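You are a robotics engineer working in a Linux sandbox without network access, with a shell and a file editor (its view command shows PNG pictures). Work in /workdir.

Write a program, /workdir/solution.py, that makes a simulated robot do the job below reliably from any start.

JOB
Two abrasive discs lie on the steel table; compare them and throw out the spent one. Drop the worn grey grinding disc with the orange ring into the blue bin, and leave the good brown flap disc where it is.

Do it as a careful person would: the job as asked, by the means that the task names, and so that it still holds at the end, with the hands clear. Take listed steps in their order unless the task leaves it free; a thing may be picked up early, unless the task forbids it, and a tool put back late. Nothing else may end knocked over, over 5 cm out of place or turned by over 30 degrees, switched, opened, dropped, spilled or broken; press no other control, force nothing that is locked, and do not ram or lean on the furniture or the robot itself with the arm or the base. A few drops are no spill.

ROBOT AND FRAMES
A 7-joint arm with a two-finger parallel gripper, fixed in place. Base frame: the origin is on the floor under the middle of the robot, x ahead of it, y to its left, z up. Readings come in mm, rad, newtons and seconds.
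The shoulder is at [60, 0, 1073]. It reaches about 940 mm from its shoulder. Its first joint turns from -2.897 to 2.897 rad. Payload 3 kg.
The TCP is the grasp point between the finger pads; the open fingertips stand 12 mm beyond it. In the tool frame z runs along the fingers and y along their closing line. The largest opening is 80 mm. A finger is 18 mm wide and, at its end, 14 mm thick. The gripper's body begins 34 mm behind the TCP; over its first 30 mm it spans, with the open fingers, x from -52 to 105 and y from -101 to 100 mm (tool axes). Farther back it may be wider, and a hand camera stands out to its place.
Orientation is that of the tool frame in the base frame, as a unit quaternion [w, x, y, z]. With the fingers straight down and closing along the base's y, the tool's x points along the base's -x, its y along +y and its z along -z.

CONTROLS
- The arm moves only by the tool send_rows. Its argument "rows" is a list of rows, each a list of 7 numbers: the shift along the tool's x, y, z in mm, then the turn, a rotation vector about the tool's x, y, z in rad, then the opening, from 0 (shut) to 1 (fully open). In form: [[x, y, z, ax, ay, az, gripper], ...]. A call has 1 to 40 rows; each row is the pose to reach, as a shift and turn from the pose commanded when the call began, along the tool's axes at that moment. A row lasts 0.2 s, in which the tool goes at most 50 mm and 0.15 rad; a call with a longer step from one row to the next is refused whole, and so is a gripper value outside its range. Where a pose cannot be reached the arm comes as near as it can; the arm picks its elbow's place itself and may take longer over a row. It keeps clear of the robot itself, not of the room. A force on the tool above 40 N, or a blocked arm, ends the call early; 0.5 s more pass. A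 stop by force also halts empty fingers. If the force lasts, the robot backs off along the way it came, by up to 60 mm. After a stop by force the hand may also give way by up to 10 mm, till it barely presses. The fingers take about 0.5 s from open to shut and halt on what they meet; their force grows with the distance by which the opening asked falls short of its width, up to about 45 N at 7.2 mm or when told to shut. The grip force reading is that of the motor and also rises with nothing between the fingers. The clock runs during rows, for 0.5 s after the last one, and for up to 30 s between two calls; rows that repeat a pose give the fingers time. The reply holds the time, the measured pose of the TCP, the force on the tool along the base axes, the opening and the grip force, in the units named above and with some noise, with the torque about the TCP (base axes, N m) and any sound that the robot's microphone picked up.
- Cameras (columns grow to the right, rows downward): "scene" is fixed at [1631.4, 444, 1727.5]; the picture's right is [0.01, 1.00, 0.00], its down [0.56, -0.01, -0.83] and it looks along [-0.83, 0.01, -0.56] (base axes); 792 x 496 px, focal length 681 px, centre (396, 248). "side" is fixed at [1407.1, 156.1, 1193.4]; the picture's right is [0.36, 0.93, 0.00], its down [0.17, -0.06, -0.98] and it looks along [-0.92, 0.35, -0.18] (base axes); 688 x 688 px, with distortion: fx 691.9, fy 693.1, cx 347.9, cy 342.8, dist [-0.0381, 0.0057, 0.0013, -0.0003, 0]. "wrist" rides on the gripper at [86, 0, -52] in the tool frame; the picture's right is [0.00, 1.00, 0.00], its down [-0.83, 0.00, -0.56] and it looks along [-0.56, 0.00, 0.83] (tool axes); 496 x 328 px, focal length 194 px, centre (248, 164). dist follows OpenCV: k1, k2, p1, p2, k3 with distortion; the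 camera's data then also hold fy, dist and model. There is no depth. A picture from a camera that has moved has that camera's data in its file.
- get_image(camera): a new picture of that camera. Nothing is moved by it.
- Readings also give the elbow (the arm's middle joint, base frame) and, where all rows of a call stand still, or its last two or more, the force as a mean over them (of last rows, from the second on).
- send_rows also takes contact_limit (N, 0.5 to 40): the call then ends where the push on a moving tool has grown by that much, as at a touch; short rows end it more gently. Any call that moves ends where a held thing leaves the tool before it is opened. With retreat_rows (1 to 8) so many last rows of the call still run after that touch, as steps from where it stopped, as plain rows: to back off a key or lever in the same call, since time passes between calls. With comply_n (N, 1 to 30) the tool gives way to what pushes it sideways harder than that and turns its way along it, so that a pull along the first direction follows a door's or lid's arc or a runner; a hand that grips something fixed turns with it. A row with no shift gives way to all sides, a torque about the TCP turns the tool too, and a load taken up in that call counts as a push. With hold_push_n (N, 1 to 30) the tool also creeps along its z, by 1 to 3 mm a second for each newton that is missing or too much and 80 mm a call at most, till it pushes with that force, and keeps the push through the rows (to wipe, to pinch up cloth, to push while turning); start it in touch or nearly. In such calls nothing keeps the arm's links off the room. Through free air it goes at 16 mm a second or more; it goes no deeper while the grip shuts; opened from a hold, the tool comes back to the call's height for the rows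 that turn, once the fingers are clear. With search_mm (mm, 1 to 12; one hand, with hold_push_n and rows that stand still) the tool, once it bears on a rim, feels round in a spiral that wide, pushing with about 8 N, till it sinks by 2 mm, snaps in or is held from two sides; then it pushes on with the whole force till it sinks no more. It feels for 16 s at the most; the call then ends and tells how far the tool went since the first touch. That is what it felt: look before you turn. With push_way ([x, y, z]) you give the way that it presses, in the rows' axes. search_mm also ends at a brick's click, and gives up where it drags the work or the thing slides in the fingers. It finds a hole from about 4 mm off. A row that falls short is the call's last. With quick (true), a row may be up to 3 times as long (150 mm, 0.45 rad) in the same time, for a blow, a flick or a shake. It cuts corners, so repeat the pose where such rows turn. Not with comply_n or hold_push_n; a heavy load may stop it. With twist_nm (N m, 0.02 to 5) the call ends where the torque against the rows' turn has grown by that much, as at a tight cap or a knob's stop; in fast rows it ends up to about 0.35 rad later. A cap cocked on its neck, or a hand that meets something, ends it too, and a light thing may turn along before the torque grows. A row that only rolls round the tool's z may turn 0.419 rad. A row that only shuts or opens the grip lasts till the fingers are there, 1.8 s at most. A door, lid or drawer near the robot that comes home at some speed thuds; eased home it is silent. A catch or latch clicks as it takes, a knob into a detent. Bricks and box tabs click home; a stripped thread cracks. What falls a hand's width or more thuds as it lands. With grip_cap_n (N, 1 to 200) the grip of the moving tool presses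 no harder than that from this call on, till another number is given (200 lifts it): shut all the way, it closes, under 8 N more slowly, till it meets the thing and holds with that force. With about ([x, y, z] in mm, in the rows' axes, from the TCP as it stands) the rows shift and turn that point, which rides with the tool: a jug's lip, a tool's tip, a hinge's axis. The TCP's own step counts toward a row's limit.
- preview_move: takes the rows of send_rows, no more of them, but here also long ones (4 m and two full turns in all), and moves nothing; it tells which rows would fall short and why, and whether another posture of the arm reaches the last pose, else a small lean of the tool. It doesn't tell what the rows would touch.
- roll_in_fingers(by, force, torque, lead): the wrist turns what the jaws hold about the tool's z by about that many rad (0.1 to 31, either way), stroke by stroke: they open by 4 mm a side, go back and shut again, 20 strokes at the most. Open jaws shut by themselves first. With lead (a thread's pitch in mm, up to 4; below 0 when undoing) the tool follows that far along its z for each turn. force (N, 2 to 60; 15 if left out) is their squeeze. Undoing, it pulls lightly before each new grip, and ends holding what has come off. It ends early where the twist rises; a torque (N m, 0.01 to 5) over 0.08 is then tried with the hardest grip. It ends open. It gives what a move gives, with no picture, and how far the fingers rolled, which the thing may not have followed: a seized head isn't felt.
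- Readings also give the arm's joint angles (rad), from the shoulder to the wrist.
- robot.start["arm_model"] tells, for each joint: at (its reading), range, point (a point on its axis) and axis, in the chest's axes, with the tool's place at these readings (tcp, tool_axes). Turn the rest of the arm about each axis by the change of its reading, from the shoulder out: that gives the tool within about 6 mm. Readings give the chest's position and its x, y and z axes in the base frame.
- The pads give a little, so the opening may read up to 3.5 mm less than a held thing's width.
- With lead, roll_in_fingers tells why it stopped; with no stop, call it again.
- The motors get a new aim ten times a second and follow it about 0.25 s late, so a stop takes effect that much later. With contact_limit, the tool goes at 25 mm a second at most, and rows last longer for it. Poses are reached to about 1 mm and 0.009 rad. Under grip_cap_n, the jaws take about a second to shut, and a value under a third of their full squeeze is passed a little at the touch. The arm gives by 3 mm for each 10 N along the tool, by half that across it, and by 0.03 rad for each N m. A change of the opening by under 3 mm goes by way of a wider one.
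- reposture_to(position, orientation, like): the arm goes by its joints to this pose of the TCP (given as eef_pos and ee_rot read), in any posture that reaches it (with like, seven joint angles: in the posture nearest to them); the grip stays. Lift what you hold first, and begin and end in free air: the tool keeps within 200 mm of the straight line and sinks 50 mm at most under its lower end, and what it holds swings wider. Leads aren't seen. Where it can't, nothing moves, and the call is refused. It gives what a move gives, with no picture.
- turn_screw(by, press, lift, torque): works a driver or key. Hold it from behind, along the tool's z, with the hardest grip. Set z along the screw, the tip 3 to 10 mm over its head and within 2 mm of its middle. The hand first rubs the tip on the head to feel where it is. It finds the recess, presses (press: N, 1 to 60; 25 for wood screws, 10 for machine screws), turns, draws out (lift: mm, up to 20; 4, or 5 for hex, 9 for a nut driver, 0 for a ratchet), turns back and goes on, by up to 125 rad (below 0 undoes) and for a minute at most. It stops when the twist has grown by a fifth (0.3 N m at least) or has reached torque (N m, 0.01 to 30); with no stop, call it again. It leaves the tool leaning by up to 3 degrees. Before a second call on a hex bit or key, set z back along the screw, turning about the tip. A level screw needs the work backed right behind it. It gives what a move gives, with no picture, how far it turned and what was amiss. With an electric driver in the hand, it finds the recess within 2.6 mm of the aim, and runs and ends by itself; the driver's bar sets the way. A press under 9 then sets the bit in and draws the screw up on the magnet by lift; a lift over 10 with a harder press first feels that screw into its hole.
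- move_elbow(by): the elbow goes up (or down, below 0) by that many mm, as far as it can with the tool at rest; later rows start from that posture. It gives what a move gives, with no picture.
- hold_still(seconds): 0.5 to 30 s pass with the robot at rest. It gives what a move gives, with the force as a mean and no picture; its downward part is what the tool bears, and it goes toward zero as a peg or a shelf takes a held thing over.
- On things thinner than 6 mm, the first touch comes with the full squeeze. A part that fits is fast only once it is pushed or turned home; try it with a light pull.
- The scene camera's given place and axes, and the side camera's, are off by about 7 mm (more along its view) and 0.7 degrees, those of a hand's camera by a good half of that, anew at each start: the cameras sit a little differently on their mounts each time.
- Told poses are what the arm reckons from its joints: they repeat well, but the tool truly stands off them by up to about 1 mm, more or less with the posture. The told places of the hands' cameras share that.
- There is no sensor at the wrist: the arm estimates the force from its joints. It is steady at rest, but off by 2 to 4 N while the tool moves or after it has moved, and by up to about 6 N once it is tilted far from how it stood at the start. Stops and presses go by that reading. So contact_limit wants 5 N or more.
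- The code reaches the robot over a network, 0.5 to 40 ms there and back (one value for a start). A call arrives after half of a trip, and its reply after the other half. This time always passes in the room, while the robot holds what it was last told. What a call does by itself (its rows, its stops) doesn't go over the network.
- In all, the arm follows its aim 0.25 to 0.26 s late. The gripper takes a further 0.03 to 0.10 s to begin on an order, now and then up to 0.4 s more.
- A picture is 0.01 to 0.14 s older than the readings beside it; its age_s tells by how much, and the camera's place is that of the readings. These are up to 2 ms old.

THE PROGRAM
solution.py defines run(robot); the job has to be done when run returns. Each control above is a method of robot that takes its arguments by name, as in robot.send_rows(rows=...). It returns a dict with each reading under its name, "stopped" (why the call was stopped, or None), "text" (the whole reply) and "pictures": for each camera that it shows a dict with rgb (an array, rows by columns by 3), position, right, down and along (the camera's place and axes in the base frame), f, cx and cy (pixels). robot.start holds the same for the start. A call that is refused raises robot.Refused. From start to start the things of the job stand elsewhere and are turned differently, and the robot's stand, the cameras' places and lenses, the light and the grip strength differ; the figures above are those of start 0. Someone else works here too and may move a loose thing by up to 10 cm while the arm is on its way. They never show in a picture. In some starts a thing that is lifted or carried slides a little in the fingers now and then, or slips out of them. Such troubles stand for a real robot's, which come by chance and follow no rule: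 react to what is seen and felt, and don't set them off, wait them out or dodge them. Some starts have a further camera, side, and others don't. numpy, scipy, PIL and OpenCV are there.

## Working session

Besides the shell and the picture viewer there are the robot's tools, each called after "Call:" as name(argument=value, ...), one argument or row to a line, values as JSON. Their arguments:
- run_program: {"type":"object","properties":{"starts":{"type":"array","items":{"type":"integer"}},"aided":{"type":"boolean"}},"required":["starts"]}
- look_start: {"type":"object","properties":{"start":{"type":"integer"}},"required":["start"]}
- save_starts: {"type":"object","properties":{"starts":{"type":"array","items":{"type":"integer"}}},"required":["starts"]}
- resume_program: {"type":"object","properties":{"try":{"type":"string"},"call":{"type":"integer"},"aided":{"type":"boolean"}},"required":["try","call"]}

Start 0 reads:
time_s: 0.0
eef_pos: [282.0, 395.4, 1162.1]
ee_rot: [0.001, 0.0, 1.0, 0.001]
force: [0.0, 0.0, 0.0]
moment: [0.0, 0.0, 0.0]
grip_width: 80.0
finger_force: 0.0
joint angles: [1.033, -0.337, 0.024, 2.194, 0.007, 1.283, 1.052]
elbow: [44.9, -22.1, 1398.0]
chest position: [-0.0, 0.1, 1073.0]
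chest axes: [[1.0, 0.0, 0.0], [0.0, 1.0, 0.0], [0.0, 0.0, 1.0]]
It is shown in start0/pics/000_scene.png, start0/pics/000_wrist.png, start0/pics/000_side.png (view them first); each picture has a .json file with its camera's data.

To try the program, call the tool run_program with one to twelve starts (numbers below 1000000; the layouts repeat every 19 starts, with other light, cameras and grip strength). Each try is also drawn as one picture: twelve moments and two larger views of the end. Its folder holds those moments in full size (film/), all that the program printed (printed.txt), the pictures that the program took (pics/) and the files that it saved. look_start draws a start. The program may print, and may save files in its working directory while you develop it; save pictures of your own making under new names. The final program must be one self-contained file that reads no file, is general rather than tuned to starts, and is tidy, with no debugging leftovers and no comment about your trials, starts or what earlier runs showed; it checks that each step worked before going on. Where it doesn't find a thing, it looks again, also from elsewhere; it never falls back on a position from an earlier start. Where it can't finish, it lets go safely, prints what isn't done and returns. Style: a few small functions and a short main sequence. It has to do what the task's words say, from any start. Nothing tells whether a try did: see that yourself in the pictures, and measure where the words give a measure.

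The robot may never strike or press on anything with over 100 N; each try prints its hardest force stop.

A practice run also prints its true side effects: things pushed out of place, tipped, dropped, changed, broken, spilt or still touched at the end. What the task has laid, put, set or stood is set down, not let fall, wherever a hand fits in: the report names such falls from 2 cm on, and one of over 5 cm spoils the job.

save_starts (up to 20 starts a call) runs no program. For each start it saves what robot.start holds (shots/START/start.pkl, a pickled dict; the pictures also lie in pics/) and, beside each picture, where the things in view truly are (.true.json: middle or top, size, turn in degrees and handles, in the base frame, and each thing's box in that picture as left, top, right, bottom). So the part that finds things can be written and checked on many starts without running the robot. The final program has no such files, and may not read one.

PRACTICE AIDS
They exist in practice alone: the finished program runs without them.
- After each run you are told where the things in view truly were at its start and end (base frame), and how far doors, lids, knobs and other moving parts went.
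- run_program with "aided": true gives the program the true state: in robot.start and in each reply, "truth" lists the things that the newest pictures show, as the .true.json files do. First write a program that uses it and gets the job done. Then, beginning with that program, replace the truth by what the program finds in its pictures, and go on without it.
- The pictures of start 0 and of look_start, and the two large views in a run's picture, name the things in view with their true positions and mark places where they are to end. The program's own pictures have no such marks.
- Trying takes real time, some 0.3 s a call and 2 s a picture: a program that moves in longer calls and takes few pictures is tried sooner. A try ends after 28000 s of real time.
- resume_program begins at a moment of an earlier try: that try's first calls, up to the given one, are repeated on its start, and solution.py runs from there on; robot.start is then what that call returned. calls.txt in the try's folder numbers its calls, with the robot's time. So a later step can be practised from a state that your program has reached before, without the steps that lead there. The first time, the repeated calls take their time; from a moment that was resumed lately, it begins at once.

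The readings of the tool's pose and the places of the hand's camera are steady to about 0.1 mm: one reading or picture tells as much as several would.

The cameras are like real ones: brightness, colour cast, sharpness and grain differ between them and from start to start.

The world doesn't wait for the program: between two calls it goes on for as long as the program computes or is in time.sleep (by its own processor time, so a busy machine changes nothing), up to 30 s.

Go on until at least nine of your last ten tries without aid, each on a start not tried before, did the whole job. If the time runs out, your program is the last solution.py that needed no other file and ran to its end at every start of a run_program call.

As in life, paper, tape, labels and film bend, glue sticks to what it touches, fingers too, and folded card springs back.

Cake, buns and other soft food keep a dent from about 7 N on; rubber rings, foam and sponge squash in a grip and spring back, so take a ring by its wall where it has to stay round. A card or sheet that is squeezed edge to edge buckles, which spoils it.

```bash
cd /workdir; ls -laR . | head -50; cat start0/pics/*.json
```

```text
.:
total 16
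drwxr-xr-x  4 agent agent 4096 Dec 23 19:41 .
drwxr-xr-x 22 root  root  4096 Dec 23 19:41 ..
drwxr-xr-x  2 agent agent 4096 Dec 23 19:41 pics
drwxr-xr-x  3 agent agent 4096 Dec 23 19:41 start0

./pics:
total 8
drwxr-xr-x 2 agent agent 4096 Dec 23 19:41 .
drwxr-xr-x 4 agent agent 4096 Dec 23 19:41 ..

./start0:
total 12
drwxr-xr-x 3 agent agent 4096 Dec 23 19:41 .
drwxr-xr-x 4 agent agent 4096 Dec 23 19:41 ..
drwxr-xr-x 2 agent agent 4096 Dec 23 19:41 pics

./start0/pics:
total 1436
drwxr-xr-x 2 agent agent   4096 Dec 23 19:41 .
drwxr-xr-x 3 agent agent   4096 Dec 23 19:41 ..
-rw-r--r-- 1 agent agent    195 Jan  1  1970 000_scene.json
-rw-r--r-- 1 agent agent 654310 Jan  1  1970 000_scene.png
-rw-r--r-- 1 agent agent    275 Jan  1  1970 000_side.json
-rw-r--r-- 1 agent agent 545644 Jan  1  1970 000_side.png
-rw-r--r-- 1 agent agent    190 Jan  1  1970 000_wrist.json
-rw-r--r-- 1 agent agent 245571 Jan  1  1970 000_wrist.png
{"position": [1631.4, 444.0, 1727.5], "right": [0.0109, 0.9999, 0.0], "down": [0.5581, -0.0061, -0.8298], "along": [-0.8297, 0.009, -0.5581], "f": 681.4, "cx": 396.0, "cy": 248.0, "age_s": 0.094}{"position": [1407.1, 156.1, 1193.4], "right": [0.3561, 0.9345, 0.0], "down": [0.1661, -0.0633, -0.9841], "along": [-0.9196, 0.3504, -0.1777], "f": 691.9, "cx": 347.9, "cy": 342.8, "fy": 693.1, "dist": [-0.0381, 0.0057, 0.0013, -0.0003, 0], "model": "radial", "age_s": 0.109}{"position": [196.0, 394.8, 1213.3], "right": [0.0, 1.0, 0.0004], "down": [0.8262, -0.0003, 0.5634], "along": [0.5634, 0.0003, -0.8262], "f": 193.8, "cx": 248.0, "cy": 164.0, "age_s": 0.078}
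```

View /workdir/start0/pics/000_scene.png

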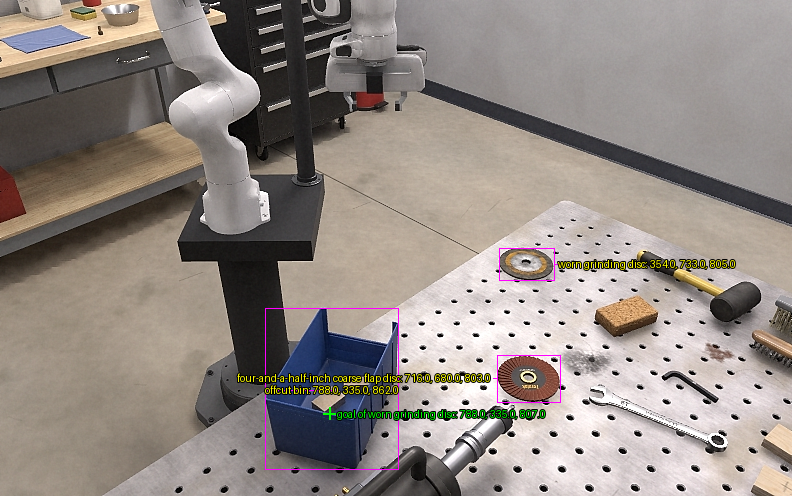

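View /workdir/start0/pics/000_wrist.png

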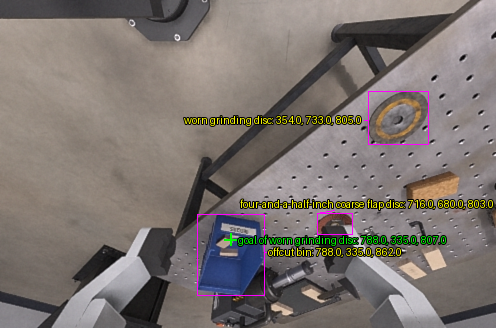

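View /workdir/start0/pics/000_side.png

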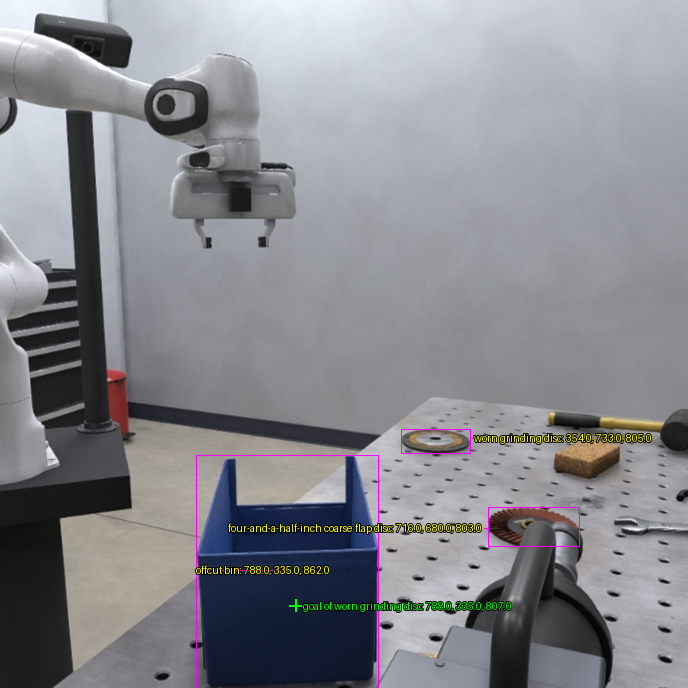

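Call:
save_starts(
  starts=[0,1,2,3,4,5,6,7,8,9,10,11,12,13,14,15,16,17,18],
)

```text
shots/0: start.pkl, pics/000_scene.true.json, pics/000_wrist.true.json, pics/000_side.true.json
shots/1: start.pkl, pics/000_scene.true.json, pics/000_wrist.true.json, pics/000_side.true.json
shots/2: start.pkl, pics/000_scene.true.json, pics/000_wrist.true.json, pics/000_side.true.json
shots/3: start.pkl, pics/000_scene.true.json, pics/000_wrist.true.json, pics/000_side.true.json
shots/4: start.pkl, pics/000_scene.true.json, pics/000_wrist.true.json, pics/000_side.true.json
shots/5: start.pkl, pics/000_scene.true.json, pics/000_wrist.true.json, pics/000_side.true.json
shots/6: start.pkl, pics/000_scene.true.json, pics/000_wrist.true.json, pics/000_side.true.json
shots/7: start.pkl, pics/000_scene.true.json, pics/000_wrist.true.json, pics/000_side.true.json
shots/8: start.pkl, pics/000_scene.true.json, pics/000_wrist.true.json, pics/000_side.true.json
shots/9: start.pkl, pics/000_scene.true.json, pics/000_wrist.true.json, pics/000_side.true.json
shots/10: start.pkl, pics/000_scene.true.json, pics/000_wrist.true.json, pics/000_side.true.json
shots/11: start.pkl, pics/000_scene.true.json, pics/000_wrist.true.json, pics/000_side.true.json
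shots/12: start.pkl, pics/000_scene.true.json, pics/000_wrist.true.json, pics/000_side.true.json
shots/13: start.pkl, pics/000_scene.true.json, pics/000_wrist.true.json, pics/000_side.true.json
shots/14: start.pkl, pics/000_scene.true.json, pics/000_wrist.true.json, pics/000_side.true.json
shots/15: start.pkl, pics/000_scene.true.json, pics/000_wrist.true.json, pics/000_side.true.json
shots/16: start.pkl, pics/000_scene.true.json, pics/000_wrist.true.json, pics/000_side.true.json
shots/17: start.pkl, pics/000_scene.true.json, pics/000_wrist.true.json, pics/000_side.true.json
shots/18: start.pkl, pics/000_scene.true.json, pics/000_wrist.true.json, pics/000_side.true.json
```

```bash
cd /workdir; ls shots/0 shots/0/pics; cat shots/0/pics/*.true.json; python3 -c "
import pickle
s=pickle.load(open('shots/0/start.pkl','rb'))
for k,v in s.items():
    if k=='pictures':
        for c,p in v.items(): print(c,{a:(b if a!='rgb' else b.shape) for a,b in p.items()})
    else: print(k,v)
"; nproc; python3 -V; python3 -c "import cv2,scipy,numpy;print(cv2.__version__,scipy.__version__,numpy.__version__)"
```

```text
shots/0:
pics
start.pkl

shots/0/pics:
000_scene.json
000_scene.png
000_scene.true.json
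000_side.json
000_side.png
000_side.true.json
000_wrist.json
000_wrist.png
000_wrist.true.json
{"time_s": 0.0, "things": [{"name": "worn grinding disc", "centre": [354.0, 733.0, 805.0], "size": [122.0, 124.0, 10.0], "yaw": 15.0, "tilt": 0, "foot_top_z": [800.0, 809.0], "box": [499, 248, 554, 280]}, {"name": "offcut bin", "centre": [788.0, 335.0, 862.0], "size": [150.0, 235.0, 125.0], "yaw": -107.0, "tilt": 0, "foot_top_z": [800.0, 925.0], "handles": [[678.0, 369.0, 865.0]], "box": [265, 308, 398, 469]}, {"name": "four-and-a-half-inch coarse flap disc", "centre": [716.0, 680.0, 803.0], "size": [112.0, 114.0, 7.0], "yaw": -91.0, "tilt": 0, "foot_top_z": [800.0, 807.0], "box": [497, 355, 560, 402]}]}{"time_s": 0.0, "things": [{"name": "worn grinding disc", "centre": [354.0, 733.0, 805.0], "size": [122.0, 124.0, 10.0], "yaw": 15.0, "tilt": 0, "foot_top_z": [800.0, 809.0], "box": [401, 429, 470, 453]}, {"name": "offcut bin", "centre": [788.0, 335.0, 862.0], "size": [150.0, 235.0, 125.0], "yaw": -107.0, "tilt": 0, "foot_top_z": [800.0, 925.0], "handles": [[678.0, 369.0, 865.0]], "box": [196, 455, 378, 688]}, {"name": "four-and-a-half-inch coarse flap disc", "centre": [716.0, 680.0, 803.0], "size": [112.0, 114.0, 7.0], "yaw": -91.0, "tilt": 0, "foot_top_z": [800.0, 807.0], "box": [488, 507, 579, 546]}]}{"time_s": 0.0, "things": [{"name": "worn grinding disc", "centre": [354.0, 733.0, 805.0], "size": [122.0, 124.0, 10.0], "yaw": 15.0, "tilt": 0, "foot_top_z": [800.0, 809.0], "box": [368, 91, 428, 144]}, {"name": "offcut bin", "centre": [788.0, 335.0, 862.0], "size": [150.0, 235.0, 125.0], "yaw": -107.0, "tilt": 0, "foot_top_z": [800.0, 925.0], "handles": [[678.0, 369.0, 865.0]], "box": [197, 214, 264, 295]}, {"name": "four-and-a-half-inch coarse flap disc", "centre": [716.0, 680.0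, 803.0], "size": [112.0, 114.0, 7.0], "yaw": -91.0, "tilt": 0, "foot_top_z": [800.0, 807.0], "box": [317, 213, 352, 234]}]}stopped None
text time_s: 0.0
eef_pos: [282.0, 395.4, 1162.1]
ee_rot: [0.001, 0.0, 1.0, 0.001]
force: [0.0, 0.0, 0.0]
moment: [0.0, 0.0, 0.0]
grip_width: 80.0
finger_force: 0.0
joint angles: [1.033, -0.337, 0.024, 2.194, 0.007, 1.283, 1.052]
elbow: [44.9, -22.1, 1398.0]
chest position: [-0.0, 0.1, 1073.0]
chest axes: [[1.0, 0.0, 0.0], [0.0, 1.0, 0.0], [0.0, 0.0, 1.0]]
time_s 0.0
eef_pos [282.0, 395.4, 1162.1]
ee_rot [0.001, 0.0, 1.0, 0.001]
force [0.0, 0.0, 0.0]
moment [0.0, 0.0, 0.0]
grip_width 80.0
finger_force 0.0
joint angles [1.033, -0.337, 0.024, 2.194, 0.007, 1.283, 1.052]
elbow [44.9, -22.1, 1398.0]
chest position [-0.0, 0.1, 1073.0]
chest axes [[1.0, 0.0, 0.0], [0.0, 1.0, 0.0], [0.0, 0.0, 1.0]]
scene {'position': array([1631.4,  444. , 1727.5]), 'right': array([0.0109, 0.9999, 0.    ]), 'down': array([ 0.5581, -0.0061, -0.8298]), 'along': array([-0.8297,  0.009 , -0.5581]), 'f': 681.4, 'cx': 396.0, 'cy': 248.0, 'age_s': 0.094, 'rgb': (496, 792, 3)}
wrist {'position': array([ 196. ,  394.8, 1213.3]), 'right': array([0.e+00, 1.e+00, 4.e-04]), 'down': array([ 8.262e-01, -3.000e-04,  5.634e-01]), 'along': array([ 5.634e-01,  3.000e-04, -8.262e-01]), 'f': 193.8, 'cx': 248.0, 'cy': 164.0, 'age_s': 0.078, 'rgb': (328, 496, 3)}
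side {'position': array([1407.1,  156.1, 1193.4]), 'right': array([0.3561, 0.9345, 0.    ]), 'down': array([ 0.1661, -0.0633, -0.9841]), 'along': array([-0.9196,  0.3504, -0.1777]), 'f': 691.9, 'cx': 347.9, 'cy': 342.8, 'fy': 693.1, 'dist': array([-0.0381,  0.0057,  0.0013, -0.0003,  0.    ]), 'model': 'radial', 'age_s': 0.109, 'rgb': (688, 688, 3)}
arm_model {'at': [1.03254, -0.33702, 0.02409, 2.19458, 0.0075, 1.28247, 1.05331], 'range': [[-2.86234, 2.86234], [-1.72788, 1.72788], [-2.86234, 2.86234], [0.10472, 3.03687], [-2.86234, 2.86234], [-0.57596, 3.12414], [-3.64774, 2.07694]], 'point': [[60.0, 0.0, 0.0], [60.0, 0.0, 0.0], [6.4, -89.7, 298.2], [44.6, -21.9, 325.5], [237.9, 318.7, 296.0], [237.9, 318.7, 296.0], [281.7, 395.3, 189.1]], 'axis': [[0.0, 0.0, 1.0], [-0.8586, 0.5127, 0.0], [-0.1695, -0.2839, 0.9437], [-0.87, 0.4931, -0.008], [0.4749, 0.8334, -0.2828], [-0.869, 0.4949, -0.0008], [0.0015, 0.0009, -1.0]], 'slides': [False, False, False, False, False, False, False], 'tcp': [281.8, 395.4, 89.1], 'tool_axes': [[-1.0, 0.0002, -0.0015], [0.0001, 1.0, 0.0009], [0.0015, 0.0009, -1.0]]}
2
Python 3.13.15
4.12.0 1.16.1 2.3.5
```

```bash
cd /workdir; cat > sumtrue.py <<'E'
import json,pickle,glob,numpy as np,cv2,sys,os
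ss=sorted(int(d) for d in os.listdir('shots'))
for s in ss:
    st=pickle.load(open(f'shots/{s}/start.pkl','rb'))
    T={}
    vis={}
    for f in glob.glob(f'shots/{s}/pics/*.true.json'):
        for t in json.load(open(f))['things']:
            T[t['name']]=t; vis.setdefault(t['name'],[]).append(f.split('_')[1][:2])
    print(s,st['eef_pos'],st['ee_rot'],st['chest position'],list(st['pictures']), st['pictures']['scene']['position'])
    for n,t in sorted(T.items()): print('    ',n[:12],t['centre'],t['size'],t['yaw'],t['tilt'],t['foot_top_z'],t.get('handles'),vis[n], 'r=%.0f'%np.hypot(t['centre'][0]-60,t['centre'][1]))
E
python3 sumtrue.py
python3 - <<'E'
import pickle,numpy as np,cv2
for cam in ['scene','wrist']:
  ims=[]
  for s in range(19):
    st=pickle.load(open(f'shots/{s}/start.pkl','rb'))
    im=st['pictures'][cam]['rgb'][:,:,::-1].copy()
    im=cv2.resize(im,(660,414) if cam=='scene' else (496,328))
    cv2.putText(im,str(s),(5,25),0,0.9,(0,255,0),2)
    ims.append(im)
  ims.append(ims[0]*0);ims.append(ims[0]*0)
  if cam=='scene':
    for k,a in enumerate([ims[:9],ims[9:18]]):
        cv2.imwrite(f'/tmp/m_{cam}{k}.png',np.vstack([np.hstack(a[i:i+3]) for i in range(0,9,3)]))
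  else:
    cv2.imwrite(f'/tmp/m_{cam}.png',np.vstack([np.hstack(ims[i:i+4]) for i in range(0,20,4)]))
E
```

```text
0 [282.0, 395.4, 1162.1] [0.001, 0.0, 1.0, 0.001] [-0.0, 0.1, 1073.0] ['scene', 'wrist', 'side'] [1631.4  444.  1727.5]
     four-and-a-h [716.0, 680.0, 803.0] [112.0, 114.0, 7.0] -91.0 0 [800.0, 807.0] None ['wr', 'si', 'sc'] r=945
     offcut bin [788.0, 335.0, 862.0] [150.0, 235.0, 125.0] -107.0 0 [800.0, 925.0] [[678.0, 369.0, 865.0]] ['wr', 'si', 'sc'] r=801
     worn grindin [354.0, 733.0, 805.0] [122.0, 124.0, 10.0] 15.0 0 [800.0, 809.0] None ['wr', 'si', 'sc'] r=790
1 [326.7, 301.8, 1243.6] [0.0, 0.0, 1.0, 0.0] [0.0, -0.1, 1073.1] ['scene', 'wrist', 'side'] [ 958.1 -143.3 1463.9]
     four-and-a-h [534.0, 746.0, 803.0] [112.0, 114.0, 7.0] -51.0 0 [800.0, 807.0] None ['wr', 'si', 'sc'] r=884
     offcut bin [678.0, 329.0, 862.0] [150.0, 235.0, 125.0] 101.0 0 [800.0, 925.0] [[791.0, 350.0, 865.0]] ['wr', 'si', 'sc'] r=700
     worn grindin [352.0, 774.0, 805.0] [122.0, 124.0, 10.0] 137.0 0 [800.0, 809.0] None ['wr', 'si', 'sc'] r=827
2 [120.3, 524.6, 1221.7] [0.0, -0.002, 1.0, 0.0] [-0.1, 0.1, 1073.2] ['scene', 'wrist', 'side'] [ -81.1  970.9 1440.9]
     four-and-a-h [573.0, 661.0, 803.0] [112.0, 114.0, 7.0] 51.0 0 [800.0, 807.0] None ['wr', 'si', 'sc'] r=837
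     offcut bin [708.0, 468.0, 862.0] [150.0, 235.0, 125.0] 55.0 0 [800.0, 925.0] [[803.0, 403.0, 865.0]] ['wr', 'si', 'sc'] r=799
     worn grindin [295.0, 646.0, 805.0] [122.0, 124.0, 10.0] 143.0 0 [800.0, 809.0] None ['wr', 'si', 'sc'] r=687
3 [398.9, 211.6, 1230.4] [0.0, 0.0, 1.0, -0.001] [-0.0, 0.0, 1073.0] ['scene', 'wrist', 'side'] [ 659.1 1046.9 1743.5]
     four-and-a-h [581.0, 721.0, 803.0] [112.0, 114.0, 7.0] 65.0 0 [800.0, 807.0] None ['wr', 'si', 'sc'] r=890
     offcut bin [618.0, 373.0, 862.0] [150.0, 235.0, 125.0] -154.0 0 [800.0, 925.0] [[568.0, 476.0, 865.0]] ['wr', 'si', 'sc'] r=671
     worn grindin [274.0, 782.0, 805.0] [122.0, 124.0, 10.0] 162.0 0 [800.0, 809.0] None ['wr', 'si', 'sc'] r=811
4 [-3.5, 406.1, 1187.1] [0.001, 0.0, 1.0, 0.0] [-0.1, -0.0, 1072.8] ['scene', 'wrist', 'side'] [ 681.6 1069.1 1659.4]
     four-and-a-h [643.0, 700.0, 803.0] [112.0, 114.0, 7.0] -135.0 0 [800.0, 807.0] None ['wr', 'si', 'sc'] r=911
     offcut bin [491.0, 600.0, 862.0] [150.0, 235.0, 125.0] -124.0 0 [800.0, 925.0] [[396.0, 664.0, 865.0]] ['wr', 'si', 'sc'] r=739
     worn grindin [370.0, 825.0, 805.0] [122.0, 124.0, 10.0] 134.0 0 [800.0, 809.0] None ['wr', 'si', 'sc'] r=881
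5 [513.3, 173.6, 1144.4] [0.0, -0.001, 1.0, 0.0] [-0.1, 0.1, 1073.2] ['scene', 'wrist', 'side'] [ 101.1  739.8 1652. ]
     four-and-a-h [634.0, 667.0, 803.0] [112.0, 114.0, 7.0] 147.0 0 [800.0, 807.0] None ['wr', 'si', 'sc'] r=880
     offcut bin [670.0, 419.0, 862.0] [150.0, 235.0, 125.0] 117.0 0 [800.0, 925.0] [[773.0, 470.0, 865.0]] ['wr', 'si', 'sc'] r=740
     plywood offc [661.0, 437.0, 813.0] [34.0, 50.0, 18.0] 92.0 0 [804.0, 822.0] None ['wr', 'wr', 'si', 'si', 'sc', 'sc'] r=743
     worn grindin [438.0, 580.0, 805.0] [122.0, 124.0, 10.0] 73.0 0 [800.0, 809.0] None ['wr', 'si', 'sc'] r=692
6 [341.7, 249.8, 1208.1] [0.0, 0.0, 1.0, 0.0] [0.1, 0.1, 1073.0] ['scene', 'wrist', 'side'] [ 678.3  -30.  1630. ]
     four-and-a-h [608.0, 665.0, 803.0] [112.0, 114.0, 7.0] -135.0 0 [800.0, 807.0] None ['wr', 'si', 'sc'] r=862
     offcut bin [622.0, 418.0, 862.0] [150.0, 235.0, 125.0] 154.0 0 [800.0, 925.0] [[672.0, 521.0, 865.0]] ['wr', 'si', 'sc'] r=700
     worn grindin [421.0, 652.0, 805.0] [122.0, 124.0, 10.0] -51.0 0 [800.0, 809.0] None ['wr', 'si', 'sc'] r=745
7 [271.3, 336.7, 1242.2] [0.0, 0.0, 1.0, 0.0] [-0.0, -0.2, 1072.9] ['scene', 'wrist', 'side'] [ 629.4  -38.5 1636.3]
     four-and-a-h [545.0, 709.0, 803.0] [112.0, 114.0, 7.0] 163.0 0 [800.0, 807.0] None ['wr', 'si', 'sc'] r=859
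     offcut bin [607.0, 430.0, 862.0] [150.0, 235.0, 125.0] -84.0 0 [800.0, 925.0] [[493.0, 418.0, 865.0]] ['wr', 'si', 'sc'] r=696
     worn grindin [338.0, 669.0, 805.0] [122.0, 124.0, 10.0] 47.0 0 [800.0, 809.0] None ['wr', 'si', 'sc'] r=724
8 [345.6, 345.1, 1174.7] [-0.001, -0.001, 1.0, -0.001] [0.2, -0.0, 1073.1] ['scene', 'wrist', 'side'] [ 967.   813.6 1581.3]
     four-and-a-h [479.0, 692.0, 803.0] [112.0, 114.0, 7.0] 26.0 0 [800.0, 807.0] None ['wr', 'si', 'sc'] r=809
     offcut bin [577.0, 475.0, 862.0] [150.0, 235.0, 125.0] -30.0 0 [800.0, 925.0] [[520.0, 376.0, 865.0]] ['wr', 'si', 'sc'] r=702
     plywood offc [537.0, 435.0, 813.0] [50.0, 21.0, 18.0] -10.0 0 [804.0, 822.0] None ['wr', 'si', 'sc'] r=646
     worn grindin [223.0, 762.0, 805.0] [122.0, 124.0, 10.0] 25.0 0 [800.0, 809.0] None ['wr', 'si', 'sc'] r=779
9 [527.9, 180.1, 1235.0] [0.0, 0.0, 1.0, 0.0] [0.1, 0.1, 1072.9] ['scene', 'wrist', 'side'] [1552.7  419.6 1661.6]
     four-and-a-h [707.0, 638.0, 803.0] [112.0, 114.0, 7.0] -174.0 0 [800.0, 807.0] None ['wr', 'si', 'sc'] r=909
     offcut bin [675.0, 336.0, 862.0] [150.0, 235.0, 125.0] 96.0 0 [800.0, 925.0] [[789.0, 349.0, 865.0]] ['wr', 'si', 'sc'] r=701
     worn grindin [334.0, 631.0, 805.0] [122.0, 124.0, 10.0] 25.0 0 [800.0, 809.0] None ['wr', 'si', 'sc'] r=688
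10 [516.0, 143.5, 1166.8] [0.0, 0.0, 1.0, 0.0] [0.1, 0.0, 1073.0] ['scene', 'wrist', 'side'] [1245.4  624.6 1467.4]
     four-and-a-h [648.0, 660.0, 803.0] [112.0, 114.0, 7.0] 37.0 0 [800.0, 807.0] None ['wr', 'si', 'sc'] r=884
     offcut bin [728.0, 376.0, 862.0] [150.0, 235.0, 125.0] 47.0 0 [800.0, 925.0] [[812.0, 298.0, 865.0]] ['wr', 'si', 'sc'] r=767
     worn grindin [379.0, 645.0, 805.0] [122.0, 124.0, 10.0] -31.0 0 [800.0, 809.0] None ['wr', 'si', 'sc'] r=720
11 [391.7, 193.1, 1151.5] [0.0, 0.0, 1.0, 0.0] [-0.0, 0.1, 1072.9] ['scene', 'wrist', 'side'] [1109.1  323.4 1727.7]
     four-and-a-h [676.0, 733.0, 803.0] [112.0, 114.0, 7.0] -118.0 0 [800.0, 807.0] None ['wr', 'si', 'sc'] r=957
     offcut bin [736.0, 463.0, 862.0] [150.0, 235.0, 125.0] 87.0 0 [800.0, 925.0] [[850.0, 457.0, 865.0]] ['wr', 'si', 'sc'] r=819
     worn grindin [476.0, 582.0, 805.0] [122.0, 124.0, 10.0] -20.0 0 [800.0, 809.0] None ['wr', 'si', 'sc'] r=715
12 [332.3, 294.9, 1205.5] [0.0, 0.0, 1.0, 0.0] [-0.0, -0.1, 1072.9] ['scene', 'wrist', 'side'] [ 959.1  -62.3 1612.4]
     four-and-a-h [573.0, 629.0, 803.0] [112.0, 114.0, 7.0] -135.0 0 [800.0, 807.0] None ['wr', 'si', 'sc'] r=812
     offcut bin [654.0, 234.0, 862.0] [150.0, 235.0, 125.0] 55.0 0 [800.0, 925.0] [[748.0, 168.0, 865.0]] ['wr', 'si', 'sc'] r=638
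     worn grindin [362.0, 595.0, 805.0] [122.0, 124.0, 10.0] -70.0 0 [800.0, 809.0] None ['wr', 'si', 'sc'] r=667
13 [-2.5, 491.3, 1176.1] [-0.001, 0.0, 1.0, -0.001] [0.2, 0.0, 1073.0] ['scene', 'wrist', 'side'] [1121.3 -234.4 1905.8]
     four-and-a-h [579.0, 746.0, 803.0] [112.0, 114.0, 7.0] -163.0 0 [800.0, 807.0] None ['wr', 'si', 'sc'] r=909
     offcut bin [707.0, 376.0, 862.0] [150.0, 235.0, 125.0] -137.0 0 [800.0, 925.0] [[629.0, 460.0, 865.0]] ['wr', 'si', 'sc'] r=748
     worn grindin [352.0, 724.0, 805.0] [122.0, 124.0, 10.0] 95.0 0 [800.0, 809.0] None ['wr', 'si', 'sc'] r=781
14 [396.1, 274.0, 1137.3] [0.0, 0.0, 1.0, 0.0] [0.1, 0.1, 1073.0] ['scene', 'wrist', 'side'] [ 887.6  410.9 1667.1]
     four-and-a-h [578.0, 734.0, 803.0] [112.0, 114.0, 7.0] 51.0 0 [800.0, 807.0] None ['wr', 'si', 'sc'] r=898
     offcut bin [581.0, 489.0, 862.0] [150.0, 235.0, 125.0] 147.0 0 [800.0, 925.0] [[644.0, 585.0, 865.0]] ['wr', 'si', 'sc'] r=715
     plywood offc [565.0, 500.0, 813.0] [34.0, 50.0, 18.0] 122.0 0 [804.0, 822.0] None ['wr', 'wr', 'si', 'si', 'sc', 'sc'] r=711
     worn grindin [322.0, 717.0, 805.0] [122.0, 124.0, 10.0] -18.0 0 [800.0, 809.0] None ['wr', 'si', 'sc'] r=763
15 [442.7, 127.1, 1144.0] [0.0, 0.0, 1.0, 0.0] [-0.0, 0.0, 1073.0] ['scene', 'wrist', 'side'] [-168.5  737.7 1496.4]
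     four-and-a-h [584.0, 718.0, 803.0] [112.0, 114.0, 7.0] -177.0 0 [800.0, 807.0] None ['wr', 'si', 'sc'] r=889
     offcut bin [682.0, 529.0, 862.0] [150.0, 235.0, 125.0] 141.0 0 [800.0, 925.0] [[753.0, 618.0, 865.0]] ['wr', 'si', 'sc'] r=817
     worn grindin [436.0, 586.0, 805.0] [122.0, 124.0, 10.0] 117.0 0 [800.0, 809.0] None ['wr', 'si', 'sc'] r=696
16 [390.9, 182.7, 1163.2] [0.0, -0.001, 1.0, 0.0] [0.0, -0.1, 1073.1] ['scene', 'wrist', 'side'] [ 895.8  883.4 1716.3]
     four-and-a-h [573.0, 771.0, 803.0] [112.0, 114.0, 7.0] -135.0 0 [800.0, 807.0] None ['wr', 'si', 'sc'] r=926
     offcut bin [715.0, 448.0, 862.0] [150.0, 235.0, 125.0] -44.0 0 [800.0, 925.0] [[635.0, 366.0, 865.0]] ['wr', 'si', 'sc'] r=794
     worn grindin [607.0, 576.0, 805.0] [122.0, 124.0, 10.0] -29.0 0 [800.0, 809.0] None ['wr', 'si', 'sc'] r=794
17 [447.5, 160.3, 1193.0] [0.0, 0.0, 1.0, 0.0] [0.0, -0.1, 1072.9] ['scene', 'wrist', 'side'] [1071.6  403.9 1672.2]
     four-and-a-h [675.0, 677.0, 803.0] [112.0, 114.0, 7.0] 139.0 0 [800.0, 807.0] None ['wr', 'si', 'sc'] r=915
     offcut bin [655.0, 410.0, 862.0] [150.0, 235.0, 125.0] 73.0 0 [800.0, 925.0] [[765.0, 377.0, 865.0]] ['wr', 'si', 'sc'] r=723
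     worn grindin [467.0, 636.0, 805.0] [122.0, 124.0, 10.0] 155.0 0 [800.0, 809.0] None ['wr', 'si', 'sc'] r=755
18 [46.7, 417.4, 1230.0] [0.0, -0.001, 1.0, 0.001] [0.0, -0.0, 1073.1] ['scene', 'wrist', 'side'] [ 627.7  -40.2 1775.5]
     four-and-a-h [849.0, 725.0, 803.0] [112.0, 114.0, 7.0] -107.0 0 [800.0, 807.0] None ['wr', 'si', 'sc'] r=1072
     offcut bin [601.0, 506.0, 862.0] [150.0, 235.0, 125.0] -124.0 0 [800.0, 925.0] [[506.0, 570.0, 865.0]] ['wr', 'si', 'sc'] r=741
     worn grindin [373.0, 652.0, 805.0] [122.0, 124.0, 10.0] -120.0 0 [800.0, 809.0] None ['wr', 'si', 'sc'] r=723
```

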